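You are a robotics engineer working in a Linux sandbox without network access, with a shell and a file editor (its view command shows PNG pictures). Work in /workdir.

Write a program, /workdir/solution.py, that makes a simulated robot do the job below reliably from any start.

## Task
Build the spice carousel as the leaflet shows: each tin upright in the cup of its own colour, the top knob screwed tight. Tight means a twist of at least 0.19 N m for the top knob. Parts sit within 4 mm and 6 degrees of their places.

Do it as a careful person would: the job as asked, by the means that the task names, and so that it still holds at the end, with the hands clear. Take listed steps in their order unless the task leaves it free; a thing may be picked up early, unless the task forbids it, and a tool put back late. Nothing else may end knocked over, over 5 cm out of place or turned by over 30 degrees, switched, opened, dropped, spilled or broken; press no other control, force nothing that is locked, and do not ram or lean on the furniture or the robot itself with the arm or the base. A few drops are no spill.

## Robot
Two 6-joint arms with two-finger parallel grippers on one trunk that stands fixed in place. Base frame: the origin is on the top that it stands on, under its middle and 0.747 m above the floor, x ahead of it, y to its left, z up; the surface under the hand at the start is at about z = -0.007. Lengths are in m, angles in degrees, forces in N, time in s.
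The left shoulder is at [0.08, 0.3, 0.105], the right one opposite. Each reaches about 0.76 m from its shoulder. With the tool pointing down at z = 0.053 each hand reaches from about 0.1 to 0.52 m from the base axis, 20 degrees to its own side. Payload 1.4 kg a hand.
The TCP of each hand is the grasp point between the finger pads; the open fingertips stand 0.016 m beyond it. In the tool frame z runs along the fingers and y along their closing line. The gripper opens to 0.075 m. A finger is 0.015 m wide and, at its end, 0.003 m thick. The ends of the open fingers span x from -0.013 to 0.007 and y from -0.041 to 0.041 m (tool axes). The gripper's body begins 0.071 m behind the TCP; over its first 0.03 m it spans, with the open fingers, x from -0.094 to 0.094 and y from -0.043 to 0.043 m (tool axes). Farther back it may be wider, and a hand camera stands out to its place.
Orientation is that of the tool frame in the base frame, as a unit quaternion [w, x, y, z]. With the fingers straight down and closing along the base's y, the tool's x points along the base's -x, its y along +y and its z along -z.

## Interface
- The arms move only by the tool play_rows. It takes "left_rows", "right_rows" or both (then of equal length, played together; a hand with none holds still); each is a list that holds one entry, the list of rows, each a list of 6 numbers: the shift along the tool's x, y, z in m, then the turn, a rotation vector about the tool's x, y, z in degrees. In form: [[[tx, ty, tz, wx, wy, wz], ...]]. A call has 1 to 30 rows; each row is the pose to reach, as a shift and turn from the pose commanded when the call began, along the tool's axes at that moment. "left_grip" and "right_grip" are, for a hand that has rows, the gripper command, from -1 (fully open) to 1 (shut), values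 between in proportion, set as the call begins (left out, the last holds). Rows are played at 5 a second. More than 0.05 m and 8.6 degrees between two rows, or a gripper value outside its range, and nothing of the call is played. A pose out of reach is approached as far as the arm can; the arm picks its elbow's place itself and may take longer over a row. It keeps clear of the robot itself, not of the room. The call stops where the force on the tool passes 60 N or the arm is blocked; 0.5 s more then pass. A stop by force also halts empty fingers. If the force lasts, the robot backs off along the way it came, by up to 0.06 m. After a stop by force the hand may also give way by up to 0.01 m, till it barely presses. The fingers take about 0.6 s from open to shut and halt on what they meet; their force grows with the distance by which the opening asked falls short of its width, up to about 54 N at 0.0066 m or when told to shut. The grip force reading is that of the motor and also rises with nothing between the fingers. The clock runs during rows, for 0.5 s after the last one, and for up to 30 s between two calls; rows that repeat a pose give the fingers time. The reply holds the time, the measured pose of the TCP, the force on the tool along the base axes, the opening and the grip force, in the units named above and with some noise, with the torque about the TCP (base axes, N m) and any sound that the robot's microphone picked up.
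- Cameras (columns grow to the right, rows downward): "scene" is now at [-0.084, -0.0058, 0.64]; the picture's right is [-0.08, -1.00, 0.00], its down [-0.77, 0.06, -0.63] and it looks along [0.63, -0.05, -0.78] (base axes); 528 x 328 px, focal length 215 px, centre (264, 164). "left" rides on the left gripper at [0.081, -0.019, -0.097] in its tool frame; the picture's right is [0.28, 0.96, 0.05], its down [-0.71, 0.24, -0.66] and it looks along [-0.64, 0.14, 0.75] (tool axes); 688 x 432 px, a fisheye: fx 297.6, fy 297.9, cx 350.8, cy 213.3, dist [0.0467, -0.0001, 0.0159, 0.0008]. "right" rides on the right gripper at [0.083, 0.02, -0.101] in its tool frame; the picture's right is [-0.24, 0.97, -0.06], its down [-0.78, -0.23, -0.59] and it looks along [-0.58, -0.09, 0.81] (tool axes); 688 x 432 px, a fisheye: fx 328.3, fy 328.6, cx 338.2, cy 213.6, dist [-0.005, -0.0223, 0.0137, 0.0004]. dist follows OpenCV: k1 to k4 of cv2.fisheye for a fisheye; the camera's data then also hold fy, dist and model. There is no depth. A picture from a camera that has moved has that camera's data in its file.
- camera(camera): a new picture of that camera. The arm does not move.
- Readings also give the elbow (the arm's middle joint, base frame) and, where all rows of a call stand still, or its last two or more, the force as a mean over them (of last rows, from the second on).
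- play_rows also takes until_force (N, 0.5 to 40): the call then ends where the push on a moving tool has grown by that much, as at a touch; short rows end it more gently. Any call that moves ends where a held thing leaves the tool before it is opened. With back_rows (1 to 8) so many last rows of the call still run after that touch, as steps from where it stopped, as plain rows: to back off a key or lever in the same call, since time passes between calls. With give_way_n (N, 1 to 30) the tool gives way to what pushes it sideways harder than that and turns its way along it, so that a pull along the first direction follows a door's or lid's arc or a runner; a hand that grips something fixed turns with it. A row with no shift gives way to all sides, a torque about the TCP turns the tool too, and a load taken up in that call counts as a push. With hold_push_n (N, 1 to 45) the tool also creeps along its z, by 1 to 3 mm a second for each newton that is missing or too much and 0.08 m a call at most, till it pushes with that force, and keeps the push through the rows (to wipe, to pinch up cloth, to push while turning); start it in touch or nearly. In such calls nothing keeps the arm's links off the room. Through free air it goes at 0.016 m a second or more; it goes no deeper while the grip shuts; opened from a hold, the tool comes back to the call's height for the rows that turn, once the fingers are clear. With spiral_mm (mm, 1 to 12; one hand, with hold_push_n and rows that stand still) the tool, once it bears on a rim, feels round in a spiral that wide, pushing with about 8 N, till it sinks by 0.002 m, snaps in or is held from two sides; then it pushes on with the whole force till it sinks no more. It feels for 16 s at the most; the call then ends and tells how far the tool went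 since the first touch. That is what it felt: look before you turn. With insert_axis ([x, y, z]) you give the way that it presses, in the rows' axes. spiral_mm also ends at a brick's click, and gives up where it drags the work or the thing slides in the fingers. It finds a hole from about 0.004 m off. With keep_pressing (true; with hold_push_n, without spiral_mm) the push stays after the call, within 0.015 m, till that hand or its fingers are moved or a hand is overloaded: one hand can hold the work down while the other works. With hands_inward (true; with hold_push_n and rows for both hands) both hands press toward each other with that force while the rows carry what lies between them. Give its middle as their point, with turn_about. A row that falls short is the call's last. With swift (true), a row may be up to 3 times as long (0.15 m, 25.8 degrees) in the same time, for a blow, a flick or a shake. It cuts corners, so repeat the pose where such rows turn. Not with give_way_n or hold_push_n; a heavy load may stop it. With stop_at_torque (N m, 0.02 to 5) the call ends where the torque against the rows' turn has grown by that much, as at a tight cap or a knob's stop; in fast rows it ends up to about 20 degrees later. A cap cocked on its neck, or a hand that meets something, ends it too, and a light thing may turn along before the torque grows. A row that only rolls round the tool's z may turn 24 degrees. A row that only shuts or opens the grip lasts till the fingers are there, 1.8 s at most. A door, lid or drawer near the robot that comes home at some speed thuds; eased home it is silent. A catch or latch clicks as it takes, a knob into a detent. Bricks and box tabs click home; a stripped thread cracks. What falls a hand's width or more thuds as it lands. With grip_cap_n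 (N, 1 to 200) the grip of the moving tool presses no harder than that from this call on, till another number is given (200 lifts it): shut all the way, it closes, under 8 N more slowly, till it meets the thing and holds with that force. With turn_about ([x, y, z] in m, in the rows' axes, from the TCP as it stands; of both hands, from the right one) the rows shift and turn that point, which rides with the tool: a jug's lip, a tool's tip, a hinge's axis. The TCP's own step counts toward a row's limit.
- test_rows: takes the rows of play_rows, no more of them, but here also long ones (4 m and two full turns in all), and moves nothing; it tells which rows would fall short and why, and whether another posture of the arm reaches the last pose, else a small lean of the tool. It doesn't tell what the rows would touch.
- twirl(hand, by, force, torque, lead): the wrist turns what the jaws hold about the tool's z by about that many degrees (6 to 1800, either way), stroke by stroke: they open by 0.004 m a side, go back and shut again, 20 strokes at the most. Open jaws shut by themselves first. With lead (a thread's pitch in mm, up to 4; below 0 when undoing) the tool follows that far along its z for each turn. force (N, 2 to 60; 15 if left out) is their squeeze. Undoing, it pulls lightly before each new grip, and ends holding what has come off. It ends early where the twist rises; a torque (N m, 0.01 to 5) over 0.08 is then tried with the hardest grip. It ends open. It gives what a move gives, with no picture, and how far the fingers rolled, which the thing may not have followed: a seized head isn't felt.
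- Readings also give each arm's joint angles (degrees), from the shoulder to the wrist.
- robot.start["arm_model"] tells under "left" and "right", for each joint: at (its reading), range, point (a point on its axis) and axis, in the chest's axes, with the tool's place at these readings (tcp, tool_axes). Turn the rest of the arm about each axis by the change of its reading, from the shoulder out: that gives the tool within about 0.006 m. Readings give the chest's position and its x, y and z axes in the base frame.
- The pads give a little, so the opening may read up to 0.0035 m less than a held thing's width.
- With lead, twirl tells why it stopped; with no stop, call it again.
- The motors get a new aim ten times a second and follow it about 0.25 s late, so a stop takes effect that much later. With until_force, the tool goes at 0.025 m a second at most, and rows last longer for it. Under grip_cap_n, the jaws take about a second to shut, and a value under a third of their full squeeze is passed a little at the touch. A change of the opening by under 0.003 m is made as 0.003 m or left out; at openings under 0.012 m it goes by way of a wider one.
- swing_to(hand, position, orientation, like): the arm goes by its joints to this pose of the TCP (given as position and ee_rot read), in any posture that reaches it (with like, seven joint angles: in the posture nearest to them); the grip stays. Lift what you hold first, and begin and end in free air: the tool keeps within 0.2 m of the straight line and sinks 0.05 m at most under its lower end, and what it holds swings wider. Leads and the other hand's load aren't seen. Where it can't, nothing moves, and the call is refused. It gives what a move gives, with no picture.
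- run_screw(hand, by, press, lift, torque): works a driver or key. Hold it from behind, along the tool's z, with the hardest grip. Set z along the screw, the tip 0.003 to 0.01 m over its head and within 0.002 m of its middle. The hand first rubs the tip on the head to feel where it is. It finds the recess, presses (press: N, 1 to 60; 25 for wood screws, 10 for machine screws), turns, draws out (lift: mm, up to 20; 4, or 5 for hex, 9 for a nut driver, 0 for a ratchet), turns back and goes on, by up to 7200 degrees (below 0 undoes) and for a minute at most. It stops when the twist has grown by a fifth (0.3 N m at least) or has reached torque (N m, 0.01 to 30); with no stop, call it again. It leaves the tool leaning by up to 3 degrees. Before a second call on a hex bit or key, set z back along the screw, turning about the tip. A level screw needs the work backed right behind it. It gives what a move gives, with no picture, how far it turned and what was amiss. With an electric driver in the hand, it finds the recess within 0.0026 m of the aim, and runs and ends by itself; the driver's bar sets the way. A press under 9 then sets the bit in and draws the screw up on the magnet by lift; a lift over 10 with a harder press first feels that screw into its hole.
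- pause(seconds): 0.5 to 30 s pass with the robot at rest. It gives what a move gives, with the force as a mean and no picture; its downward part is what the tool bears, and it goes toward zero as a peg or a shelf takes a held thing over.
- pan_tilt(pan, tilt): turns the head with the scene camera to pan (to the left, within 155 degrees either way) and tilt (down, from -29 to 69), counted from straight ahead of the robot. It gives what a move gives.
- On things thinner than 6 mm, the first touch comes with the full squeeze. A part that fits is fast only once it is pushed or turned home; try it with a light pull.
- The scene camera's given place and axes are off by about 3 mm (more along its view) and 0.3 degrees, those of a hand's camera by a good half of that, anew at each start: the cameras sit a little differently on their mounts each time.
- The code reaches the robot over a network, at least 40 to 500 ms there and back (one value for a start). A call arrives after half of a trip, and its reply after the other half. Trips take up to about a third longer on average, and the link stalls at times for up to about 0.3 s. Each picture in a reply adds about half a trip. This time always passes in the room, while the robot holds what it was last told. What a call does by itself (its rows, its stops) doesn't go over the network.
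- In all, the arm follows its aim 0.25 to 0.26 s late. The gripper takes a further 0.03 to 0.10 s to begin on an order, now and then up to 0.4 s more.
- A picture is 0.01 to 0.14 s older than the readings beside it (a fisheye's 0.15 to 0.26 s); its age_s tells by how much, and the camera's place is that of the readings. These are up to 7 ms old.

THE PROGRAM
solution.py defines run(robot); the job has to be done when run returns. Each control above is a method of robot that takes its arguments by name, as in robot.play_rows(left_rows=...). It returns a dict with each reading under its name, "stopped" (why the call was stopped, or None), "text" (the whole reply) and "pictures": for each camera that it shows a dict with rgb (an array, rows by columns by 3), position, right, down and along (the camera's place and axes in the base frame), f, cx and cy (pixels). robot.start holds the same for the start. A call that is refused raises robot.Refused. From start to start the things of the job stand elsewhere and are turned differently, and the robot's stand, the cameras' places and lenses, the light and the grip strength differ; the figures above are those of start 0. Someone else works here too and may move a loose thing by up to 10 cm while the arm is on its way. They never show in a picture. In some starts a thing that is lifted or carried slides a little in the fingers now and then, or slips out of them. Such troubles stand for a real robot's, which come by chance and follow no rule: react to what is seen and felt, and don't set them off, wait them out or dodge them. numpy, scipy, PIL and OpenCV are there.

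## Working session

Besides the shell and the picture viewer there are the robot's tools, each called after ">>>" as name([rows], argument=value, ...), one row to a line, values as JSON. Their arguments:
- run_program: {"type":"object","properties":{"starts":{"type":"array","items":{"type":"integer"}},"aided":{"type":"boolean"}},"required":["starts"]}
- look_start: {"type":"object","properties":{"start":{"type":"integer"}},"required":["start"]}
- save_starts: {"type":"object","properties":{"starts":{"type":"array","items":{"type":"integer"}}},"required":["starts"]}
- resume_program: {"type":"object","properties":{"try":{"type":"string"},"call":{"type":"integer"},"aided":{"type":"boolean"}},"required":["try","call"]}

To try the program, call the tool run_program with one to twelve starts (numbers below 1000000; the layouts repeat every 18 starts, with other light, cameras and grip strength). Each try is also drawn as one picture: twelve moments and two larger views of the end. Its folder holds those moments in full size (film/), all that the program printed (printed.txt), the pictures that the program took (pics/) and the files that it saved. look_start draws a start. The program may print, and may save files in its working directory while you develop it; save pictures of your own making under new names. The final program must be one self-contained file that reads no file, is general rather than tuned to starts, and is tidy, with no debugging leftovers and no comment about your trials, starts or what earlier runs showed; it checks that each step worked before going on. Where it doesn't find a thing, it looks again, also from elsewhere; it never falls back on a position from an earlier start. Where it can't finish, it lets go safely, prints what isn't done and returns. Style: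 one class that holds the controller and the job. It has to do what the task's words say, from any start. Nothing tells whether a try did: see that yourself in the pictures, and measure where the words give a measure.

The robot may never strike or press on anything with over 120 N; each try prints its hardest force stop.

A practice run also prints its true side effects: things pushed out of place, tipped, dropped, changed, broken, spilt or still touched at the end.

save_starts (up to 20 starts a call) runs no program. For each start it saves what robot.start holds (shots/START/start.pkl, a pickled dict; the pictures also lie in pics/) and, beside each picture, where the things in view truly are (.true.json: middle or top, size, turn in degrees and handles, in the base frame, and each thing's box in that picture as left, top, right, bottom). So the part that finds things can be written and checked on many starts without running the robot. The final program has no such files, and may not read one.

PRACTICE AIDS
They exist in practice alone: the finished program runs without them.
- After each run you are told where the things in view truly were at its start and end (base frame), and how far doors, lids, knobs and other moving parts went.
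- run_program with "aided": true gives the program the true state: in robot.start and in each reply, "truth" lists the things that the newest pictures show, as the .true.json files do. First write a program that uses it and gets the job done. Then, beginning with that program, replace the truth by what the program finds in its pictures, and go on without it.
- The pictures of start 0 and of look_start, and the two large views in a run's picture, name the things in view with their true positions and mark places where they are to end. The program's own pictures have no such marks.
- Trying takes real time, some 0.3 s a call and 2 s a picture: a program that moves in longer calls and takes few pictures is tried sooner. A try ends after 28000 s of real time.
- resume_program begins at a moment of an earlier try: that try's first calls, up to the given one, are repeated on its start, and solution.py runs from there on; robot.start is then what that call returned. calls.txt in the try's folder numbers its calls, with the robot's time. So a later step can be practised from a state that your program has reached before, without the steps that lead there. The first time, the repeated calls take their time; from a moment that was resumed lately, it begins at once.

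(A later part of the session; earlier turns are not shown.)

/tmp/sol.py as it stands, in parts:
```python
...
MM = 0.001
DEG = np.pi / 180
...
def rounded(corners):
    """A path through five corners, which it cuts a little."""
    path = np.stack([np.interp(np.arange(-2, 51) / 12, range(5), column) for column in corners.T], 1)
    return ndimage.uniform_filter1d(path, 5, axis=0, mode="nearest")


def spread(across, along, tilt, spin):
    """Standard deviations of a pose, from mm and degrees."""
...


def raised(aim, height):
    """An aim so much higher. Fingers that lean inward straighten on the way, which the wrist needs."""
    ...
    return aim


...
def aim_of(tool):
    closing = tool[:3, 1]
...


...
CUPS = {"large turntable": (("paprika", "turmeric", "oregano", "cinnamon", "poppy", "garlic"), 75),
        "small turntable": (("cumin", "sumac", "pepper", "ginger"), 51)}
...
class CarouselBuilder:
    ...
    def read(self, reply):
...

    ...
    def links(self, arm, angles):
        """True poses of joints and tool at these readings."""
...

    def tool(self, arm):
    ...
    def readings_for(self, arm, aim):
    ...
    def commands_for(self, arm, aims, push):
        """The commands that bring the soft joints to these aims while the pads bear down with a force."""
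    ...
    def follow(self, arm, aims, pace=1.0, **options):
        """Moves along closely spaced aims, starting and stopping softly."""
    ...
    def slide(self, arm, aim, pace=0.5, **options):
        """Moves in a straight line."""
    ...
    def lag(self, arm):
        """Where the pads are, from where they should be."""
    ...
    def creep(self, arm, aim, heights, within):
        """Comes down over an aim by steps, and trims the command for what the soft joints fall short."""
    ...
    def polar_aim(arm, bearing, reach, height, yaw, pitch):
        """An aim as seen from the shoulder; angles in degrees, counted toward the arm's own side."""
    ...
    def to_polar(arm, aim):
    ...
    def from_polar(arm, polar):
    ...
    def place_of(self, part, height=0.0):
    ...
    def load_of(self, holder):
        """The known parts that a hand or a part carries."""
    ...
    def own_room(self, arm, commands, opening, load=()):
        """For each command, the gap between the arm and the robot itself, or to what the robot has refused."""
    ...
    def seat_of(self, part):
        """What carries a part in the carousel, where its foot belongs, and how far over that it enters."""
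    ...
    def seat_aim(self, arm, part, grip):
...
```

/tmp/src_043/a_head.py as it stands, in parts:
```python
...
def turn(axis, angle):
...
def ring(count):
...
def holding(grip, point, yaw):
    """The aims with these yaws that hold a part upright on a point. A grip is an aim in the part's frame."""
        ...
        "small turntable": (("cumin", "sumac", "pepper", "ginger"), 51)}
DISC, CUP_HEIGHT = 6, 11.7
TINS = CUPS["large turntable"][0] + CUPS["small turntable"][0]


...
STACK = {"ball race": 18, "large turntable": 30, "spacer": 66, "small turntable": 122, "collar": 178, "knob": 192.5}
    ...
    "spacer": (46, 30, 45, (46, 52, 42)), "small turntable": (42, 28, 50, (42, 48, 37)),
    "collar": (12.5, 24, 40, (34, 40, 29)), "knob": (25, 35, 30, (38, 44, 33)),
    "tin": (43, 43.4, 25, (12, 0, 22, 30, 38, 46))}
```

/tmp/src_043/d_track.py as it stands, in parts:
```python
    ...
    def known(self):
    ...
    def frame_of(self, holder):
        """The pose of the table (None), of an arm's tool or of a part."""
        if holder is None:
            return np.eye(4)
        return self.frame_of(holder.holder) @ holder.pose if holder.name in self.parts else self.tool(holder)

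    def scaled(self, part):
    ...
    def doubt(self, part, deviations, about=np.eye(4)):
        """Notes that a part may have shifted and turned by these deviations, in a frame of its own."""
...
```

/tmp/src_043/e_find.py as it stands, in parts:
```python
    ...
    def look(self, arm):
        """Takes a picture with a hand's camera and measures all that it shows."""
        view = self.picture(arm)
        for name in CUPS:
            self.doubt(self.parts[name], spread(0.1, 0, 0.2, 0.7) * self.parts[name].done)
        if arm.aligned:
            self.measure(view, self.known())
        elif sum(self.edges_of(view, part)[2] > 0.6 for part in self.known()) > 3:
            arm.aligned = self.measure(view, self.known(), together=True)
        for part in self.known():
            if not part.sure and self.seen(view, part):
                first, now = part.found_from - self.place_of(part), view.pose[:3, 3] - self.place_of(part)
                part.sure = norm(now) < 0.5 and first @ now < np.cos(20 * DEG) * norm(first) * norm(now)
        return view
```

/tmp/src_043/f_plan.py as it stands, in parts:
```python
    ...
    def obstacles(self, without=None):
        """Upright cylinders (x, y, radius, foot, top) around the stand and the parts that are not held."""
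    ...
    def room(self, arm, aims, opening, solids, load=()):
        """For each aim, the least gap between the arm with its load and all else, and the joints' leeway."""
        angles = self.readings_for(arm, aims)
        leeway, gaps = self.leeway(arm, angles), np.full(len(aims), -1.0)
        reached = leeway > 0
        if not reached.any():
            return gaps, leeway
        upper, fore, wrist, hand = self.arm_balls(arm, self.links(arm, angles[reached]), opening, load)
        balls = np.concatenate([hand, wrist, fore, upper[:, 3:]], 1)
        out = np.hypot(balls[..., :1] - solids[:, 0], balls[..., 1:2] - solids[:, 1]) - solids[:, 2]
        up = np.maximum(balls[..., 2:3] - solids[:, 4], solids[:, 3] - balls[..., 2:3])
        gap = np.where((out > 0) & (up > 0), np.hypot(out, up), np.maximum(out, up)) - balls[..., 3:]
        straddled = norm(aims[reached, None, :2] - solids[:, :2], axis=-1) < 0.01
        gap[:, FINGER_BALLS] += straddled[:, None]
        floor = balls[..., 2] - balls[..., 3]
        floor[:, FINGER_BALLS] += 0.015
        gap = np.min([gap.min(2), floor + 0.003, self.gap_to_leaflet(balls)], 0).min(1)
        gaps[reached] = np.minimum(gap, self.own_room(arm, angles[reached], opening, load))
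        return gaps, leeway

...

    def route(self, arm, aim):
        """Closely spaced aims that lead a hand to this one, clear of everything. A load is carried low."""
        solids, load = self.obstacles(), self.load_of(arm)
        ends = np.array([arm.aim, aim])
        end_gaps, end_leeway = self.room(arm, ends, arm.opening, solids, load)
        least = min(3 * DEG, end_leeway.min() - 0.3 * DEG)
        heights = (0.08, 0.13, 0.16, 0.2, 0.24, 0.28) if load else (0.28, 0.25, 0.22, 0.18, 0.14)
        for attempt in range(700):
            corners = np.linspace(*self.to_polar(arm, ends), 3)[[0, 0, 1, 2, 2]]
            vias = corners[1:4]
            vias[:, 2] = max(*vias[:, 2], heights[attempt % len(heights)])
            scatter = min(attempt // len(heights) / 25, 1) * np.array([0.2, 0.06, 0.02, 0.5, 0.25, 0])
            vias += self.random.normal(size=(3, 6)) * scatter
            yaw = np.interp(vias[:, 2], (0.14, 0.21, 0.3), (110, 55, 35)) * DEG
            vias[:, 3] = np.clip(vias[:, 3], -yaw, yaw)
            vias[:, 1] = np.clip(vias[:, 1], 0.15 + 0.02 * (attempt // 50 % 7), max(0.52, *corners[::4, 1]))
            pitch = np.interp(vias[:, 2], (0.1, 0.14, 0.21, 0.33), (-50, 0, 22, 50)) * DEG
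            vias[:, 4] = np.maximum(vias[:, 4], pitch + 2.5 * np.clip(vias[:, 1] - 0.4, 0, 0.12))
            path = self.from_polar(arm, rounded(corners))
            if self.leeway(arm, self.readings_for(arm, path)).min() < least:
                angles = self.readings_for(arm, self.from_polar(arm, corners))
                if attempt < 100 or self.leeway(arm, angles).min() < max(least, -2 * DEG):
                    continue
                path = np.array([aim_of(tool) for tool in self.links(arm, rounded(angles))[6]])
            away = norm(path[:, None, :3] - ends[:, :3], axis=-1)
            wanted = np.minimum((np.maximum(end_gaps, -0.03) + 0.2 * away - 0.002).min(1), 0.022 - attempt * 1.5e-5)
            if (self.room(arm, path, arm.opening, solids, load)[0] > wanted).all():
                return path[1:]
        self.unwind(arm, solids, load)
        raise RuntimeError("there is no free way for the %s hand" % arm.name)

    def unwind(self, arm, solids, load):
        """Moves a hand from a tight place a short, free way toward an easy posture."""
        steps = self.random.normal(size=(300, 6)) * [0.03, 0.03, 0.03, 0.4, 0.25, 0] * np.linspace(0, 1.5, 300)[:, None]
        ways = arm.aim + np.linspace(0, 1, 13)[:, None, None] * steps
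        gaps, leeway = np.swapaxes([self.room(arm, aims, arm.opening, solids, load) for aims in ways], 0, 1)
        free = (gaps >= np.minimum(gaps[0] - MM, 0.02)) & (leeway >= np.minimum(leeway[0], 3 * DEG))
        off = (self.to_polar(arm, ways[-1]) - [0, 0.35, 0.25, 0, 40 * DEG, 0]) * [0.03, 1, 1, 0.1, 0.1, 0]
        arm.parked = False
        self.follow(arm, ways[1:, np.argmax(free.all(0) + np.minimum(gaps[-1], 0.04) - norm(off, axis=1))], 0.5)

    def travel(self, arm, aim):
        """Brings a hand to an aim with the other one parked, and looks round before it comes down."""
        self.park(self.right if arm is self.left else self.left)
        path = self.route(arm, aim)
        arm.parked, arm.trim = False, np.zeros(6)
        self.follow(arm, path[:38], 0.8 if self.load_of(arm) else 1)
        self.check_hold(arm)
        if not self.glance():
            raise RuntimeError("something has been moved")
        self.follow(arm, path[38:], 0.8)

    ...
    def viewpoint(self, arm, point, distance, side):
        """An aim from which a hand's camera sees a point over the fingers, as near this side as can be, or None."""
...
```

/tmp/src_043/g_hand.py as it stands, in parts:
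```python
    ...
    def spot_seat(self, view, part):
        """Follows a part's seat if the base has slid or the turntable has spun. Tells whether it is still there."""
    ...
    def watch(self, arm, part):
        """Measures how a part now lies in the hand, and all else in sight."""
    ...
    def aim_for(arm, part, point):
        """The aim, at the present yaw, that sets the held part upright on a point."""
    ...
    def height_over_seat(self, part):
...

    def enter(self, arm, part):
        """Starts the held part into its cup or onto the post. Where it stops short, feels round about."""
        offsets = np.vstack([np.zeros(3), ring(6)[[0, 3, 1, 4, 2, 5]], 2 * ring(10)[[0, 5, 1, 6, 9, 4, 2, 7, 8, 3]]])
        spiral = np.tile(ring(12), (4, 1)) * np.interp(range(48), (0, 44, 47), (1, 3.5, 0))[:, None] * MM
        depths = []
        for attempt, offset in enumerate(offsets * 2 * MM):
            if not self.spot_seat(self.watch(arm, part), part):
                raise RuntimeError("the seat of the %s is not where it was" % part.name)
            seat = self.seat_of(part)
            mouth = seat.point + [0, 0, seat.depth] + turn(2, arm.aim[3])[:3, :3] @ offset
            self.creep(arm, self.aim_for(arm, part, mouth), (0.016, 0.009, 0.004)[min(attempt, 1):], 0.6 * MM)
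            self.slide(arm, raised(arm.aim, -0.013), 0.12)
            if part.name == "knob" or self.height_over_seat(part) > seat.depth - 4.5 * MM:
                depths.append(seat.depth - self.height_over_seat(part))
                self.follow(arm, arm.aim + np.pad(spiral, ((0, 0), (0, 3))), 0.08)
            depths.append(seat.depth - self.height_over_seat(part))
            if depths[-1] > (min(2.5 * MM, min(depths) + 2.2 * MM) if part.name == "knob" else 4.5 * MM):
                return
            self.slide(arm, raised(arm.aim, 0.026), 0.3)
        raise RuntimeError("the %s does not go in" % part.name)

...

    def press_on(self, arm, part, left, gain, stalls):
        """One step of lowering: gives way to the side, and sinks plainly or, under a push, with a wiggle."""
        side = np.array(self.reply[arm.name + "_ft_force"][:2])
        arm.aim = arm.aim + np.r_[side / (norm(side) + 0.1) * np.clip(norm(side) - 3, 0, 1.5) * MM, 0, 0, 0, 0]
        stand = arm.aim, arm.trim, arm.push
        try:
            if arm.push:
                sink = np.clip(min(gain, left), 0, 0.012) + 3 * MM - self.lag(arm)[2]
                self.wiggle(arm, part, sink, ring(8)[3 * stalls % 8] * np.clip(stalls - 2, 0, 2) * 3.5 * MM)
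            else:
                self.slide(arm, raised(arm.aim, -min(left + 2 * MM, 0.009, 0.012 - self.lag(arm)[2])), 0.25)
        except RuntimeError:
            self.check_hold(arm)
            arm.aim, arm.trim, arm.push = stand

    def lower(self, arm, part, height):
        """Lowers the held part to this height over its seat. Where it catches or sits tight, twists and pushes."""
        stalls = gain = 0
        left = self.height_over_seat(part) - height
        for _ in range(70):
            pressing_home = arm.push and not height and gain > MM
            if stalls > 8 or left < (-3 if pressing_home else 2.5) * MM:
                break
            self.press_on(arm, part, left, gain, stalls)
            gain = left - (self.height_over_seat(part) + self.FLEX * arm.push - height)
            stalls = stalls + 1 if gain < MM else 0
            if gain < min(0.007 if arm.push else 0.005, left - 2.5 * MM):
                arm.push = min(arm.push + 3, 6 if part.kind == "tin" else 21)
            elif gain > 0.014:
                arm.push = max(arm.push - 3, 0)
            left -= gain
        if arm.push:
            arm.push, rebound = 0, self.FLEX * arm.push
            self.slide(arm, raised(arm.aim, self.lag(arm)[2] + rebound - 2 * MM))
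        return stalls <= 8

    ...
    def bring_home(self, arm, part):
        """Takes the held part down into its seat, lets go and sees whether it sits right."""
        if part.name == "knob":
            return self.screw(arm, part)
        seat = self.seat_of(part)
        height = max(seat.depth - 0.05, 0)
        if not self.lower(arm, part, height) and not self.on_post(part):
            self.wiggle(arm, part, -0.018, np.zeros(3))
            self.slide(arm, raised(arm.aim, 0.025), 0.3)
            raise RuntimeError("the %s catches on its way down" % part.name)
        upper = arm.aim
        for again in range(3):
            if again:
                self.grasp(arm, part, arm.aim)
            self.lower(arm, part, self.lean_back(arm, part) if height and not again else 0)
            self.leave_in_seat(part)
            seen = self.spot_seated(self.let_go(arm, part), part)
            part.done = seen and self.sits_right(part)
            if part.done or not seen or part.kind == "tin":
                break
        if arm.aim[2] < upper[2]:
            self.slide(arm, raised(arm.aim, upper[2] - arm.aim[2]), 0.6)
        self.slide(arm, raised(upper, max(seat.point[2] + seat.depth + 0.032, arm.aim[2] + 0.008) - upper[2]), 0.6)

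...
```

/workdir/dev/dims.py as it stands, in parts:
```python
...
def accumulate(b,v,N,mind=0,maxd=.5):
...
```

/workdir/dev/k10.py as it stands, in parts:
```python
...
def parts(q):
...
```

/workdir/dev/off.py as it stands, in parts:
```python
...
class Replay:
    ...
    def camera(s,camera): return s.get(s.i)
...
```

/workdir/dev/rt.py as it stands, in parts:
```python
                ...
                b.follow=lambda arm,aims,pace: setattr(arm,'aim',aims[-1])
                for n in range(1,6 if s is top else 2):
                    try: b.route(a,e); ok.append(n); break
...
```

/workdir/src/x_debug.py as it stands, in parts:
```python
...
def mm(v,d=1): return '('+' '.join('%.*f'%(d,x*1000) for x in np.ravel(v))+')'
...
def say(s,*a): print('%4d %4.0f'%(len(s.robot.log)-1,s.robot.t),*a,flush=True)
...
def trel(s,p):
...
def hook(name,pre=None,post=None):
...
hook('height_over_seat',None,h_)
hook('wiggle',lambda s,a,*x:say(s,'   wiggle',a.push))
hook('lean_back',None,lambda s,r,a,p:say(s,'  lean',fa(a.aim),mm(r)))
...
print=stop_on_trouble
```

View /workdir/pics/a.png

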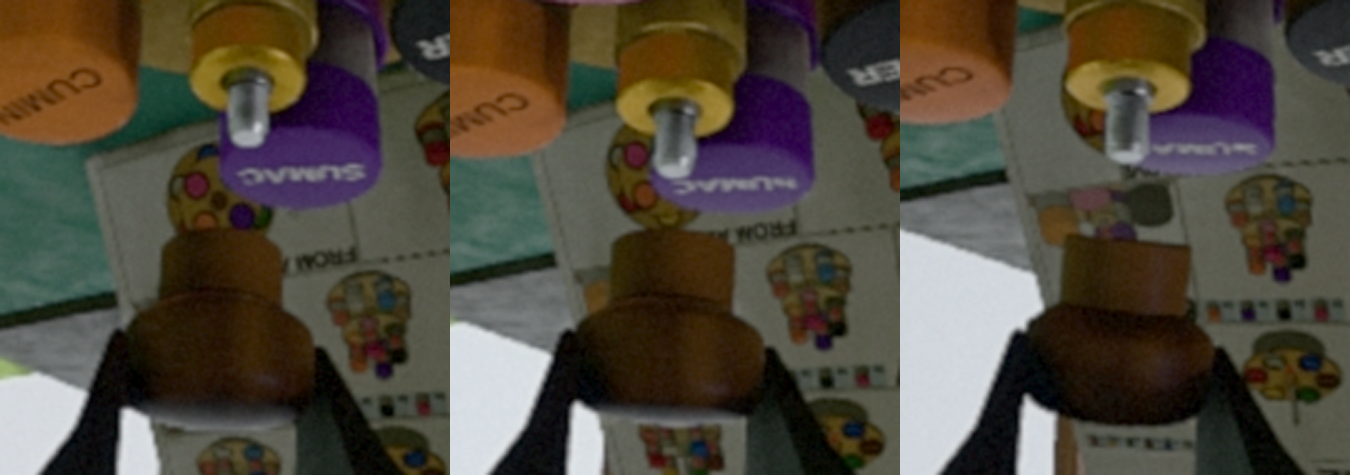

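```bash
cd /workdir; export OMP_NUM_THREADS=1; sed -n 662,686p runs/045_start136/calls.txt | tr '\n' ';'; python - <<'E'
p='src/f_plan.py'; s=open(p).read()
i=s.index("    def route(self, arm, aim):"); j=s.index("    def travel(self")
s=s[:i]+'''    def route(self, arm, aim):
        """Closely spaced aims that lead a hand to this one, clear of everything. A load is carried low."""
        solids, load = self.obstacles(), self.load_of(arm)
        ends = np.array([arm.aim, aim])
        end_gaps, end_leeway = self.room(arm, ends, arm.opening, solids, load)
        least = min(3 * DEG, end_leeway.min() - 0.3 * DEG)

        def free(path, margin):
            away = norm(path[:, None, :3] - ends[:, :3], axis=-1)
            wanted = np.minimum((np.maximum(end_gaps, -0.03) + 0.2 * away - 0.002).min(1), margin)
            gaps, leeway = self.room(arm, path, arm.opening, solids, load)
            return (gaps > wanted) & (leeway > least)

        heights = (0.08, 0.13, 0.16, 0.2, 0.24, 0.28) if load else (0.28, 0.25, 0.22, 0.18, 0.14)
        for attempt in range(200):
            corners = np.linspace(*self.to_polar(arm, ends), 3)[[0, 0, 1, 2, 2]]
            vias = corners[1:4]
            vias[:, 2] = max(*vias[:, 2], heights[attempt % len(heights)])
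            scatter = min(attempt // len(heights) / 25, 1) * np.array([0.2, 0.06, 0.02, 0.5, 0.25, 0])
            vias += self.random.normal(size=(3, 6)) * scatter
            yaw = np.interp(vias[:, 2], (0.14, 0.21, 0.3), (110, 55, 35)) * DEG
            vias[:, 3] = np.clip(vias[:, 3], -yaw, yaw)
            vias[:, 1] = np.clip(vias[:, 1], 0.15, max(0.52, *corners[::4, 1]))
            pitch = np.interp(vias[:, 2], (0.1, 0.14, 0.21, 0.33), (-50, 0, 22, 50)) * DEG
            vias[:, 4] = np.maximum(vias[:, 4], pitch + 2.5 * np.clip(vias[:, 1] - 0.4, 0, 0.12))
            path = self.from_polar(arm, rounded(corners))
            if self.leeway(arm, self.readings_for(arm, path)).min() > least and free(path, 0.021).all():
                return path[1:]
        return self.detour(arm, self.readings_for(arm, ends), free)

    def aims_at(self, arm, angles):
        return np.array([aim_of(tool) for tool in self.links(arm, angles)[6]])

    def detour(self, arm, ends, free):
        """Joins two postures of an arm by growing a tree of free ways from each toward the other."""
        trees = [[end[None]] for end in ends]
        easy = self.readings_for(arm, self.polar_aim(arm, 0, 0.36, 0.3, 0, 48))
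        for attempt in range(900 * np.isfinite(ends).all()):
            first, second = trees[attempt % 2], trees[1 - attempt % 2]
            target = first[self.random.integers(len(first))][-1] + self.random.normal(size=6) * 14 * DEG
            target[1:] += self.random.uniform() ** 2 * (easy - target)[1:]
            for tree in (first, second):
                way = tree[norm(np.array([way[-1] for way in tree]) - target, axis=1).argmin()]
                leg = np.linspace(way[-1], target, int(norm(target - way[-1]) / (2 * DEG)) + 2)[1:]
                reached = np.logical_and.accumulate(free(self.aims_at(arm, leg), 0.02 - attempt * 1e-5))
                if not reached[0]:
                    break
                tree.append(np.vstack([way, leg[reached]]))
                target = tree[-1][-1]
            if reached[-1]:
                return self.aims_at(arm, np.vstack([trees[0][-1][1:], trees[1][-1][::-1]]))
        raise RuntimeError("there is no free way for the %s hand" % arm.name)

'''+s[j:]
s=s.replace("""        self.follow(arm, path[:38], 0.8 if self.load_of(arm) else 1)""","""        most = 3 * len(path) // 4
        self.follow(arm, path[:most], 0.8 if self.load_of(arm) else 1)""").replace("path[38:]","path[most:]")
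s=s.replace("        reached = leeway > 0\n","        reached = leeway > -3 * DEG\n")
open(p,'w').write(s)
p='dev/rt.py'; s=open(p).read()
s=s.replace("range(1,6 if s is top else 2)","range(1,2)")
open(p,'w').write(s)
E
cat > dev/t9.py <<'E'
from off import *
U=np.array([DEG,MM,MM,DEG,DEG,DEG])
def T(b,a,aim):
    t=time.time()
    try:
        p=b.route(a,aim); P=b.to_polar(a,p)/U; print('ok',len(p),'%.1fs'%(time.time()-t),P.min(0).round(),P.max(0).round(),(p[-1]-aim).round(4))
    except RuntimeError as e: print(e,time.time()-t)
for n in (294,271,269):
  b=load('046_141',n); a=b.left; p=b.parts['paprika']
  for k in range(3):
    grip=aim_of(inv(p.pose)); aim,e=b.seat_aim(a,p,grip); top=raised(aim,b.seat_of(p).depth+0.025); T(b,a,top)
b=load('042_110',84); a=b.left
for aim in (b.viewpoint(a,b.place_of(b.base,0.11),0.25,-50),b.polar_aim(a,0,0.4,0.3,0,48))*2: T(b,a,aim)
E
python dev/t9.py; python dev/rt.py 0 & python dev/rt.py 1 > /tmp/rt1; wait; cat /tmp/rt1
```

```text
662 1352.3 s camera;663 1353.7 s play_rows;664 1353.8 s camera;665 1355.5 s play_rows;666 1356.7 s play_rows;667 1357.9 s play_rows;668 1359.0 s play_rows;669 1360.8 s play_rows;670 1362.0 s play_rows;671 1367.8 s play_rows;672 1373.7 s play_rows;673 1379.5 s play_rows;674 1385.4 s play_rows;675 1391.2 s play_rows;676 1397.1 s play_rows;677 1402.9 s play_rows;678 1408.8 s play_rows;679 1414.6 s play_rows;680 1416.8 s play_rows;681 1417.9 s play_rows;682 1419.7 s play_rows;683 1419.8 s camera;684 1421.5 s play_rows;685 1422.6 s play_rows;686 1426.5 s play_rows;ok 191 2.5s [-76. 103. 111.   1.  11. -35.] [ 65. 376. 511.  54.  90.  15.] [-0. -0. -0. -0. -0.  0.]
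ok 119 2.5s [-76. 103. 111.  18.  12. -61.] [ 48. 376. 435.  57.  65.   0.] [-0. -0. -0. -0. -0.  0.]
ok 148 4.2s [-78. 103.  66.  16.   6. -43.] [ 38. 448. 318.  83.  62.   4.] [-0. -0. -0. -0. -0.  0.]
ok 83 0.4s [-78.  98. 108. -75.  -0.  -1.] [ 18. 345. 305.   5.  49.  13.] [-0. -0. -0.  0. -0. -0.]
ok 154 2.5s [-78.  98. 112.   0.  -2. -19.] [ 70. 436. 282.  73.  54.   1.] [-0. -0. -0. -0. -0.  0.]
ok 143 0.5s [-78.  98. 106.  -8.  -1. -25.] [ 75. 436. 272.  56.  41.   5.] [-0. -0. -0. -0. -0.  0.]
ok 190 2.2s [-79.  92.  63. -83.  -0. -13.] [ 54. 384. 306.  52.  50.  10.] [-0. -0. -0. -0. -0.  0.]
ok 189 1.5s [-79. 101. 106. -83.  -6. -12.] [ 71. 419. 336.  64.  47.  27.] [-0. -0. -0. -0. -0.  0.]
ok 182 1.5s [-76.  97. 107. -84.  -0.  -1.] [ 72. 382. 296.  57.  47.  20.] [-0. -0. -0. -0. -0.  0.]
ok 173 0.4s [ -54.  136.   83. -104.  -30.  -27.] [ 28. 356. 435.  34.  65.  11.] [-0.  0. -0.  0. -0. -0.]
ok 104 0.7s [ -15.  136.   81. -104.  -30.  -21.] [ 27. 400. 547.   9.  92.  19.] [-0. -0. -0.  0. -0. -0.]
ok 142 0.6s [ -75.  150.   61. -123.  -50.  -12.] [ 19. 325. 300.  -5.  38.  17.] [-0.  0. -0.  0. -0. -0.]
ok 82 0.2s [  -1.  149.   85. -113.  -38.   -1.] [ 30. 400. 300.   0.  48.  20.] [-0. -0. -0.  0. -0. -0.]
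96 [1. 1.] 17.39777374267578
96 [1. 1.] 24.827630043029785
```

```bash
cd /workdir; for f in runs/0[234]*/out.txt; do awk -v f=$(basename $(dirname $f)) '/STEP/{for(i=1;i<=NF;i++) if($i=="STEP") p=$(i+1)} /wiggle/{n[p]++; if($NF>m[p]) m[p]=$NF} END{s=""; for(k in n) s=s" "k":"n[k]"/"m[k]; if(s!="") print f s}' $f; done | tail -45; grep -A16 "insert .* collar" runs/042_start1{06,09,11}/out.txt | grep -E "spot|creep|    h |wig" | cut -c15-170
```

```text
022_start19 ball:3/wiggle large:7/wiggle
023_start19 spacer:12/wiggle small:1/wiggle collar:1/wiggle
024_start57 ball:12/wiggle
024_start58 ball:21/wiggle
024_start59 spacer:6/wiggle small:2/wiggle large:3/wiggle garlic:6/wiggle collar:1/wiggle
024_start64 ball:11/wiggle
024_start67 ball:12/wiggle
029_start54 ball:18/wiggle
031_start67 ball:20/10
032_start54 spacer:11/6 small:6/3 ball:12/6 large:9/3 collar:9/21
032_start57 ball:44/21
032_start58 spacer:4/9 ball:12/12 collar:7/12
032_start59 ball:4/6 large:8/3
032_start61 spacer:2/3 small:4/3 ball:14/3 large:4/6
032_start64 ball:4/9 large:4/12
032_start67 ball:21/12 large:4/9
036_start55 spacer:10/6 ball:11/3 oregano:9/6
036_start56 ball:12/3 large:3/6 collar:6/12
036_start57 spacer:7/3 small:5/12 ball:38/21 collar:2/3
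036_start59 spacer:6/3 large:3/6
036_start61 spacer:3/6 small:3/3 large:2/3 collar:3/3
036_start63 spacer:6/3 ball:9/3
036_start69 spacer:7/3 small:3/3 ball:11/3 large:3/3
036_start71 spacer:10/3 small:3/3 ball:3/3 collar:7/15
037_start100 small:6/3 ball:13/6 collar:3/3
037_start101 spacer:4/3 ball:14/3 large:5/12 collar:3/3
037_start102 spacer:4/12 small:3/3 ball:11/6 large:2/3 collar:3/3
037_start103 spacer:6/15 small:6/3 ball:48/21 collar:4/9
042_start105 spacer:4/9 ball:14/12 large:9/15
042_start106 spacer:1/3 ball:21/15 large:2/3 collar:7/15
042_start107 ball:6/3 large:3/3 collar:6/12
042_start108 spacer:8/3 small:20/21 ball:13/9 large:5/12 collar:3/3
042_start109 spacer:3/3 ball:3/3 large:3/6 collar:3/3
042_start111 spacer:7/3 ball:43/21 large:12/21 paprika:2/3
042_start114 spacer:17/21 small:3/6 ball:9/6 large:3/3 collar:7/15
046_start141 ball:12/3 large:3/6
046_start142 ball:47/21
106/out.txt- 574 1054   spot collar 0.84 #125 E(-3.1 -0.6 2.9)t0 (-1 -0 11)(-0 34 0)
106/out.txt- 577 1058   creep 3 lag (0.2 -0.0 0.1) TRUE(2.0 1.0)t0
106/out.txt- 578 1060    h (15.4) depth (9.6) lag (0.4 -0.5 -0.6) F [0.7, -0.9, 0.9] (311 184 181)t0 (309 184 88)t0
106/out.txt- 579 1062    h (13.8) depth (11.3) lag (-0.2 0.1 6.7) F [0.3, 0.4, 3.4] (310 184 180)t2 (309 184 88)t0
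106/out.txt- 579 1062    wiggle 3
106/out.txt- 580 1068    h (13.2) depth (11.8) lag (-0.3 -1.2 4.1) F [0.6, 0.0, 5.6] (311 183 180)t1 (309 184 88)t0
106/out.txt- 580 1068    wiggle 6
106/out.txt- 581 1073    h (12.9) depth (12.2) lag (-0.8 -1.0 2.7) F [0.8, 0.5, 6.3] (311 183 180)t1 (309 184 88)t0
106/out.txt- 581 1073    wiggle 9
106/out.txt- 582 1079    h (12.3) depth (12.7) lag (-1.8 -1.2 2.5) F [2.3, 1.1, 10.7] (311 183 180)t1 (309 184 88)t0
106/out.txt- 582 1079    wiggle 12
106/out.txt- 583 1085    h (11.3) depth (13.7) lag (-3.1 -0.9 2.0) F [1.4, 1.0, 12.4] (311 183 180)t1 (309 184 88)t0
106/out.txt- 583 1085    wiggle 15
106/out.txt- 584 1091    h (-2.1) depth (27.2) lag (-4.6 -0.3 -10.4) F [2.5, -0.7, 9.6] (309 183 166)t2 (309 184 88)t0
106/out.txt- 584 1091    wiggle 15
109/out.txt- 752 1607   spot collar 0.84 #171 E(0.8 0.9 2.3)t1 (0 -0 10)(0 35 0)
109/out.txt- 757 1615   creep 5 lag (-0.3 -0.0 -0.2) TRUE(-1.0 1.0)t1
109/out.txt- 758 1618    h (19.6) depth (8.1) lag (-0.7 0.5 0.9) F [1.2, -1.0, 0.8] (282 169 202)t1 (284 168 97)t0
109/out.txt- 759 1619    h (15.2) depth (12.4) lag (-0.6 0.6 5.6) F [0.0, 0.4, 2.8] (282 169 198)t2 (284 168 97)t0
109/out.txt- 759 1619    wiggle 3
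109/out.txt- 760 1625    h (2.1) depth (25.6) lag (-0.1 -0.1 -5.8) F [2.2, -0.3, 0.7] (283 169 185)t1 (284 168 97)t0
109/out.txt- 760 1625    wiggle 3
109/out.txt- 761 1631    h (0.1) depth (27.6) lag (0.2 -0.2 4.6) F [0.1, -0.7, 4.4] (284 169 183)t1 (284 168 97)t0
109/out.txt- 761 1631    wiggle 3
109/out.txt- 762 1637    h (-0.1) depth (27.7) lag (0.3 -0.2 4.4) F [0.0, -0.2, 4.4] (284 169 183)t0 (284 168 97)t0
109/out.txt- 763 1639    h (0.3) depth (27.4) lag (0.2 -0.7 0.9) F [-0.1, 1.1, 0.4] (284 168 183)t0 (284 168 97)t0
109/out.txt- 766 1642   spot collar 0.70 #172 E(-0.4 1.7 1.4)t0 off(0.2 0.2 -0.2)1.0
111/out.txt- 601 1478   spot collar 0.66 #118 E(2.2 0.3 0.4)t0 (1 -0 10)(-0 41 0)
111/out.txt- 605 1484   creep 4 lag (-0.5 0.1 -0.3) TRUE(-1.0 0.0)t0
111/out.txt- 606 1486    h (16.1) depth (9.0) lag (-0.2 0.1 -0.0) F [0.8, 1.5, 0.0] (224 173 186)t0 (224 173 93)t0
111/out.txt- 607 1488    h (8.5) depth (16.6) lag (0.4 -0.2 1.4) F [0.2, 1.6, 0.0] (224 173 179)t0 (224 173 93)t0
111/out.txt- 608 1489    h (0.4) depth (24.7) lag (0.7 0.2 2.3) F [0.9, 0.3, 1.7] (224 173 171)t0 (224 173 93)t0
111/out.txt- 611 1493   spot collar 0.78 #119 E(1.9 -0.5 0.6)t0 off(-0.2 -0.2 0.7)0.5
111/out.txt- 621 1528   spot knob 0.80 #121 E(1.3 0.6 0.7)t0 
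111/out.txt- 631 1546   spot knob 0.67 #124 E(3.9 -1.2 -0.7)t0 (-4 0 22)(0 40 -0)
111/out.txt- 638 1557   creep 7 lag (0.2 -0.0 0.1) TRUE(-2.0 1.0)t3
111/out.txt- 639 1559    h (7.2) depth (4.1) lag (0.9 -0.5 4.8) F [0.3, 0.4, 1.2] (223 173 203)t5 (224 173 93)t0
```

```bash
cd /workdir; cat > solution.py <<'E'
def run(robot):
    s=robot.start
    print({k:s[k] for k in s if k.startswith('right_') and 'joint' not in k and 'elbow' not in k})
    r=robot.camera(camera='right')
    for t in r['truth']:
        if any(w in t['name'] for w in ('ginger','collar','small','cumin')): print(t['name'],t['centre'],t['tilt'],t.get('yaw'))
E
```

```text
(no output)
```

>>> resume_program(try="045_start136", call=676, aided=true)

```text
start 136: the program ran to its end; ended at 1397 s after 1 calls; force stops 0; side effects: wj spice collar is still touched; picture: runs/047_start136/film.png
truly, at the start (base frame, m): carousel base middle [0.17, 0.018, 0.096], turned -122.0 degrees; ball race middle [0.51, -0.114, -0.002], turned 57.0 degrees; paprika tin middle [0.525, -0.416, 0.02], turned -88.0 degrees; turmeric tin middle [0.275, -0.515, 0.02], turned 124.0 degrees; oregano tin middle [0.133, -0.186, 0.02], turned 110.0 degrees; cinnamon tin middle [0.373, -0.327, 0.02], turned -178.0 degrees; poppy tin middle [0.402, -0.454, 0.02], turned -10.0 degrees; garlic tin middle [0.085, -0.563, 0.02], turned 149.0 degrees; large turntable middle [0.248, 0.304, 0.01], turned 85.0 degrees; cumin tin middle [0.287, -0.292, 0.02], turned -170.0 degrees; pepper tin middle [0.51, -0.197, 0.02], turned 40.0 degrees; ginger tin middle [0.457, -0.267, 0.02], turned -135.0 degrees; small turntable middle [0.448, 0.014, 0.021], turned -95.0 degrees; spacer column middle [0.28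, -0.178, 0.021], turned 15.0 degrees; brass collar middle [0.337, -0.206, -0.002], turned -147.0 degrees; top knob middle [0.41, -0.138, 0.009], turned 148.0 degrees
truly, at the end (base frame, m): carousel base middle [0.17, 0.018, 0.096], turned -122.0 degrees; ball race middle [0.17, 0.018, 0.016], turned -34.0 degrees; paprika tin middle [0.244, 0.002, 0.057], turned -9.0 degrees; oregano tin middle [0.148, 0.092, 0.057], turned 108.0 degrees; cinnamon tin middle [0.095, 0.035, 0.057], turned -119.0 degrees; poppy tin middle [0.117, -0.038, 0.057], turned 140.0 degrees; garlic tin middle [0.192, -0.055, 0.057], turned -94.0 degrees; large turntable middle [0.17, 0.019, 0.041], turned -43.0 degrees; cumin tin middle [0.219, 0.001, 0.151], turned -109.0 degrees; sumac tin middle [0.188, 0.068, 0.151], turned 122.0 degrees; pepper tin middle [0.121, 0.036, 0.151], turned 163.0 degrees; ginger tin middle [0.155, -0.04, 0.153], turned -104.0 degrees; small turntable middle [0.17, 0.018, 0.145], turned -64.0 degrees; brass collar middle [0.17, 0.019, 0.18], turned -60.0 degrees; top knob middle [0.41, -0.138, 0.009], turned 148.0 degrees
{'right_position': [0.1744, 0.0142, 0.1911], 'right_ee_rot': [-0.195, 0.786, -0.535, -0.24], 'right_ft_force': [0.5, -2.8, 15.1], 'right_torque': [0.05, 0.28, -0.05], 'right_gripper_width': 0.0234, 'right_gripper_force': 33.2}
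cumin tin [0.219, 0.001, 0.151] 0 -109.0
ginger tin [0.155, -0.04, 0.153] 68 -104.0
small turntable [0.17, 0.018, 0.145] 0 -64.0
brass collar [0.17, 0.019, 0.18] 0 -60.0
```

```bash
cd /workdir; grep -A26 "insert left ball" runs/042_start111/out.txt | grep -E "creep|    h |wig" | cut -c1-130 | head -20;  grep -A30 "insert .* spacer" runs/042_start114/out.txt | grep -E "creep|    h |wig" | cut -c1-130 | head -24; python - <<'E'
def sub(p,a,b):
    s=open(p).read(); assert s.count(a)==1,(p,a,s.count(a)); open(p,'w').write(s.replace(a,b))
# lost parts never crash
sub('src/d_track.py',"""        return self.frame_of(holder.holder) @ holder.pose if holder.name in self.parts else self.tool(holder)
""","""        if holder.name not in self.parts:
            return self.tool(holder)
        if holder.pose is None:
            raise RuntimeError("the %s has been lost" % holder.name)
        return self.frame_of(holder.holder) @ holder.pose
""")
sub('src/e_find.py',"""        for name in CUPS:
            self.doubt(self.parts[name], spread(0.1, 0, 0.2, 0.7) * self.parts[name].done)
""","""        for part in self.known():
            if part.done and part.name in CUPS:
                self.doubt(part, spread(0.1, 0, 0.2, 0.7))
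""")
sub('src/f_plan.py',"""            return (gaps > wanted) & (leeway > least)
""","""            plain = (path[:, 2] < 0.42) & (path[:, 4] < 70 * DEG) & (abs(path[:, 5]) < 30 * DEG)
            return (gaps > wanted) & (leeway > least) & (plain | (away.min(1) < 0.05))
""")
s=open('src/f_plan.py').read()
i=s.index("    def aims_at("); j=s.index("    def travel(self")
s=s[:i]+'''    def detour(self, arm, ends, free):
        """Joins two postures of an arm: grows a tree of free ways from each toward the other, then cuts corners."""
        def aims_at(angles):
            return np.array([aim_of(tool) for tool in self.links(arm, angles)[6]])

        def advance(start, target):
            leg = np.linspace(start, target, int(norm(target - start) / (2 * DEG)) + 2)[1:]
            reached = np.logical_and.accumulate(free(aims_at(leg), margin))
            return leg[reached], reached[-1]

        trees = [[end[None]] for end in ends]
        easy = self.readings_for(arm, self.polar_aim(arm, 0, 0.36, 0.3, 0, 48))
        for attempt, margin in enumerate(np.linspace(0.02, 0.011, 900)):
            first, second = trees[attempt % 2], trees[1 - attempt % 2]
            target = first[self.random.integers(len(first))][-1] + self.random.normal(size=6) * 14 * DEG
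            target[1:] += self.random.uniform() ** 2 * (easy - target)[1:]
            for tree in (first, second):
                way = tree[norm(np.array([way[-1] for way in tree]) - target, axis=1).argmin()]
                leg, joined = advance(way[-1], target)
                if not len(leg):
                    break
                tree.append(np.vstack([way, leg]))
                target = leg[-1]
            if joined:
                break
        else:
            raise RuntimeError("there is no free way for the %s hand" % arm.name)
        way = np.vstack([trees[0][-1], trees[1][-1][::-1]])
        for _ in range(40):
            start, end = np.sort(self.random.integers(len(way), size=2))
            leg, joined = advance(way[start], way[end])
            if joined:
                way = np.vstack([way[:start + 1], leg, way[end + 1:]])
        return aims_at(way[1:])

'''+s[j:]
open('src/f_plan.py','w').write(s)
E
export OMP_NUM_THREADS=1; python dev/t9.py; python dev/rt.py 0 & python dev/rt.py 1 > /tmp/rt1; wait; cat /tmp/rt1
```

```text
 415  852   creep 4 lag (0.1 -0.2 -0.2) TRUE(0.0 1.0)t1
 416  854    h (126.6) depth (9.1) lag (0.6 0.2 -0.1) F [-0.4, -0.6, 0.3] (290 186 218)t1 (289 186 99)t0
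 417  855    h (124.5) depth (11.2) lag (-0.3 0.1 6.8) F [-0.2, 1.0, 2.7] (289 186 216)t2 (289 186 99)t0
 417  855    wiggle 3
 418  861    h (123.7) depth (12.0) lag (-0.3 -0.5 4.3) F [-0.3, 0.3, 5.5] (290 186 216)t2 (289 186 99)t0
 418  861    wiggle 6
 419  867    h (123.1) depth (12.6) lag (-0.9 -0.9 2.4) F [0.6, -0.1, 6.7] (290 186 216)t1 (289 186 99)t0
 419  867    wiggle 9
 420  873    h (120.2) depth (15.5) lag (-0.5 -1.1 0.1) F [0.2, 0.6, 9.8] (289 186 216)t2 (289 186 99)t0
 420  873    wiggle 12
 421  879    h (118.3) depth (17.4) lag (-2.6 -0.4 2.6) F [-0.1, 0.4, 13.7] (289 186 216)t2 (289 186 99)t0
 421  879    wiggle 15
 422  884    h (117.4) depth (18.3) lag (-2.9 -0.6 2.4) F [-0.3, 0.7, 17.3] (289 186 216)t2 (289 186 99)t0
 422  884    wiggle 18
 423  890    h (114.8) depth (20.9) lag (-4.3 -0.1 0.4) F [-0.8, 1.1, 19.9] (289 186 216)t2 (289 186 99)t0
 423  890    wiggle 21
 424  896    h (113.9) depth (21.8) lag (-4.8 -0.3 3.2) F [-1.5, 1.8, 23.8] (289 186 216)t2 (289 186 99)t0
 424  896    wiggle 21
 425  901    h (113.9) depth (21.8) lag (-4.7 -0.5 3.0) F [-1.0, 1.5, 23.0] (289 186 216)t2 (289 186 99)t0
 425  901    wiggle 21
 426  907    h (114.0) depth (21.7) lag (-4.7 -0.6 3.1) F [-1.0, 0.4, 22.7] (289 186 216)t2 (289 186 99)t0
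 426  907    wiggle 21
 427  912    h (113.9) depth (21.8) lag (-4.6 -0.7 3.0) F [-0.8, 1.4, 23.4] (289 186 216)t2 (289 186 99)t0
 427  912    wiggle 21
ok 91 3.1s [-76. 103. 111.  18.  11. -24.] [ 46. 376. 239.  54.  39.   1.] [-0. -0. -0. -0. -0.  0.]
ok 92 2.9s [-77. 100. 111.  16.  11.  -1.] [ 44. 382. 163.  58.  15.   2.] [-0. -0. -0. -0. -0.  0.]
ok 90 5.9s [-77.  99. 111.  15.   8.   0.] [ 38. 392. 177.  62.  24.  10.] [-0. -0. -0. -0. -0.  0.]
ok 59 0.7s [-78.  98. 108. -75.  -0.  -1.] [ 18. 342. 235.  -0.  37.   7.] [-0. -0. -0.  0. -0. -0.]
ok 88 1.4s [-78. 100. 111.  -2.  -0.  -3.] [ 46. 343. 222.  63.  35.   1.] [-0. -0. -0. -0. -0.  0.]
ok 86 2.0s [-81. 101. 108.   1.  -1.  -3.] [ 43. 345. 234.  67.  37.   4.] [-0. -0. -0. -0. -0.  0.]
ok 126 2.9s [-76.  92.  94. -83.  -0. -13.] [ 42. 384. 197.  52.  27.   5.] [-0. -0. -0. -0. -0.  0.]
ok 111 2.0s [-74.  91. 112. -83.  -4.   0.] [ 54. 385. 161.  52.  23.  18.] [-0. -0. -0. -0. -0.  0.]
ok 102 2.1s [-74. 101. 112. -83.  -3.   0.] [ 48. 384. 171.  54.  11.  17.] [-0. -0. -0. -0. -0.  0.]
ok 39 0.6s [ -19.  143.   83. -104.  -30.   -2.] [ 24. 271. 200. -52.  30.   2.] [-0.  0. -0.  0. -0. -0.]
ok 76 0.9s [ -40.  138.   74. -109.  -41.   -7.] [ 22. 400. 300.   0.  48.  20.] [-0. -0. -0.  0. -0. -0.]
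ok 38 0.3s [ -19.  144.   80. -106.  -30.   -3.] [ 21. 271. 200. -52.  30.  -0.] [-0.  0. -0.  0. -0. -0.]
ok 55 0.3s [  -4.  141.   85. -105.  -30.   -2.] [ 19. 400. 300.   0.  48.  16.] [-0. -0. -0.  0. -0. -0.]
   -> [128. 470. 240.   0.  45.   0.]
042_105 0075 left [1, 0] [-98.617 156.612  22.    -67.764 -38.      0.   ]
96 [1.   0.99] 59.53561544418335
96 [1. 1.] 59.54142093658447
```

```bash
cd /workdir; python - <<'E'
def sub(p,a,b):
    s=open(p).read(); assert s.count(a)==1,(p,a,s.count(a)); open(p,'w').write(s.replace(a,b))
p='src/g_hand.py'; s=open(p).read()
i=s.index("    def enter(self"); j=s.index("    def press_on(self")
s=s[:i]+'''    def feel_in(self, arm, part, depth):
        """Lowers the held part lightly, and circles ever wider where it stops. Tells whether it went this far in."""
        height = self.seat_of(part).depth - depth
        self.slide(arm, raised(arm.aim, height - self.height_over_seat(part) + self.lag(arm)[2] - 5 * MM), 0.12)
        for sway in (2.5, 4, 5.5):
            if self.height_over_seat(part) > height:
                self.wiggle(arm, part, 0, sway * MM)
        return self.height_over_seat(part) <= height

    def on_thread(self, arm, knob):
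        """Whether a new picture shows the held knob straight on the post's tip, and not just tipped by it."""
        self.watch(arm, knob)
        pose, seat = self.frame_of(knob), self.seat_of(knob)
        return (norm(pose[:2, 2]) < 8 * DEG and norm(pose[:2, 3] - seat.point[:2]) < 4 * MM
                and self.height_over_seat(knob) < seat.depth - 1.5 * MM)

    def enter(self, arm, part):
        """Starts the held part into its cup or onto the post. Where it stops short, tries round about."""
        offsets = np.vstack([np.zeros(3), ring(6)[[0, 3, 1, 4, 2, 5]], 2 * ring(10)[[0, 5, 1, 6, 9, 4, 2, 7, 8, 3]]])
        for attempt, offset in enumerate(offsets * 2.5 * MM):
            if not self.spot_seat(self.watch(arm, part), part):
                raise RuntimeError("the seat of the %s is not where it was" % part.name)
            seat = self.seat_of(part)
            mouth = seat.point + [0, 0, seat.depth] + turn(2, arm.aim[3])[:3, :3] @ offset
            self.creep(arm, self.aim_for(arm, part, mouth), (0.016, 0.009, 0.004)[min(attempt, 1):], 0.6 * MM)
            if part.name == "knob":
                if self.feel_in(arm, part, 2.2 * MM) and self.on_thread(arm, part):
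                    return
            elif self.feel_in(arm, part, 4.5 * MM):
                if part.name in STACK:
                    self.feel_in(arm, part, (THREAD + 3) * MM * self.size)
                return
            self.slide(arm, raised(arm.aim, 0.026), 0.3)
        raise RuntimeError("the %s does not go in" % part.name)

    def wiggle(self, arm, part, sink, sway):
        """Twists the held part to and fro about its axis, while it sinks and sways round in a circle."""
        phase = np.linspace(0, 2 * np.pi, 49)
        axis = self.place_of(part)
        circle = turn(2, 1.6 * phase + self.random.uniform(0, 2 * np.pi))[:, :3, 0]
        points = (axis + circle * np.minimum(2 * np.sin(phase / 2), 1)[:, None] * sway
                  - np.outer(np.minimum(phase / 4, 1), [0, 0, sink]))
        aims = holding(arm.aim - np.r_[axis, 0, 0, 0], points, arm.aim[3] + 18 * DEG * np.sin(2 * phase))
        gaps, leeway = self.room(arm, aims, arm.opening, self.obstacles(part))
        aims = aims[(gaps >= min(gaps[-1] - 0.002, 0.003)) & (leeway >= min(leeway[-1], 0))]
        gaps = self.own_room(arm, self.commands_for(arm, aims, arm.push), arm.opening)
        self.follow(arm, aims[gaps >= min(np.percentile(gaps, 60), 0.002)])

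'''+s[j:]
open(p,'w').write(s)
sub(p,"ring(8)[3 * stalls % 8] * np.clip(stalls - 2, 0, 2) * 3.5 * MM","np.clip(stalls - 1, 0, 3) * 2 * MM")
sub(p,"self.wiggle(arm, part, -0.018, np.zeros(3))","self.wiggle(arm, part, -0.018, 0)")
sub(p,"""            if stalls > 8 or left < (-3 if pressing_home else 2.5) * MM:
""","""            if stalls > 8 or left < (-3 if pressing_home else 2.5 + 0.15 * min(stalls, 2) * arm.push) * MM:
""")
sub('src/a_head.py',"DISC, CUP_HEIGHT = 6, 11.7\n","DISC, CUP_HEIGHT = 6, 11.7\nTHREAD = 12  # length of the post's thin tip, which ends in a ledge\n")
sub('src/a_head.py','"knob": (25, 35, 30,','"knob": (25, 35, 50,')
# debug: forced errors
s=open('src/x_debug.py').read()
s=s.replace("hook('wiggle',lambda s,a,*x:say(s,'   wiggle',a.push))","hook('wiggle',lambda s,a,p,*x:say(s,'   wiggle',mm(x),a.push))\nhook('on_thread',None,lambda s,r,a,p:say(s,'  on_thread',r,mm(s.place_of(p)-s.seat_of(p).point-[0,0,s.seat_of(p).depth]),'%.1f'%(norm(s.frame_of(p)[:2,2])/DEG),trel(s,p)))")
open('src/x_debug.py','w').write(s)
E
grep -E "STEP (collar|knob)" runs/042_start106/out.txt | cut -c1-60 | head -5
cat > /tmp/exp.py <<'E'

def trial(s,arm,part,offs):
    af=CarouselBuilder.aim_for
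    for o in offs:
        say(s,'=== TRIAL',part.name,o)
        s.spot_seat(s.watch(arm,part),part); seat=s.seat_of(part)
        s.creep(arm,af(arm,part,seat.point+[0,0,seat.depth]+turn(2,arm.aim[3])[:3,:3]@[o[0]*MM,o[1]*MM,0]),(0.016,0.009,0.004),0.6*MM); top=arm.aim
        if part.name=='knob': r=s.feel_in(arm,part,2.2*MM); s.on_thread(arm,part)
        else: r=s.feel_in(arm,part,4.5*MM) and s.feel_in(arm,part,(THREAD+3)*MM*s.size)
        say(s,'RESULT',r)
        s.slide(arm,raised(top,0.02),0.2)
enter0=CarouselBuilder.enter
def enter(s,arm,part):
    trial(s,arm,part,[(0,0),(2,0),(-2,0),(0,2),(0,-2)] if part.name=='collar' else [(7,0),(-7,0),(0,7),(4,0),(-4,0),(0,-4),(2,2),(-2,0),(0,0)])
    enter0(s,arm,part)
    if part.name=='knob': raise KeyboardInterrupt
CarouselBuilder.enter=enter
E
```

```text
 559 1031 STEP collar size 0.946 cpu 47
 570 1048 STEP collar size 0.946 cpu 47
 591 1109 STEP knob size 0.946 cpu 49
 602 1126 STEP knob size 0.946 cpu 49
0.0 -0.03 0.04 0.0 0.03 0.0 0.04 0.0 0.11 0.07 0.14 0.12 0.1
```

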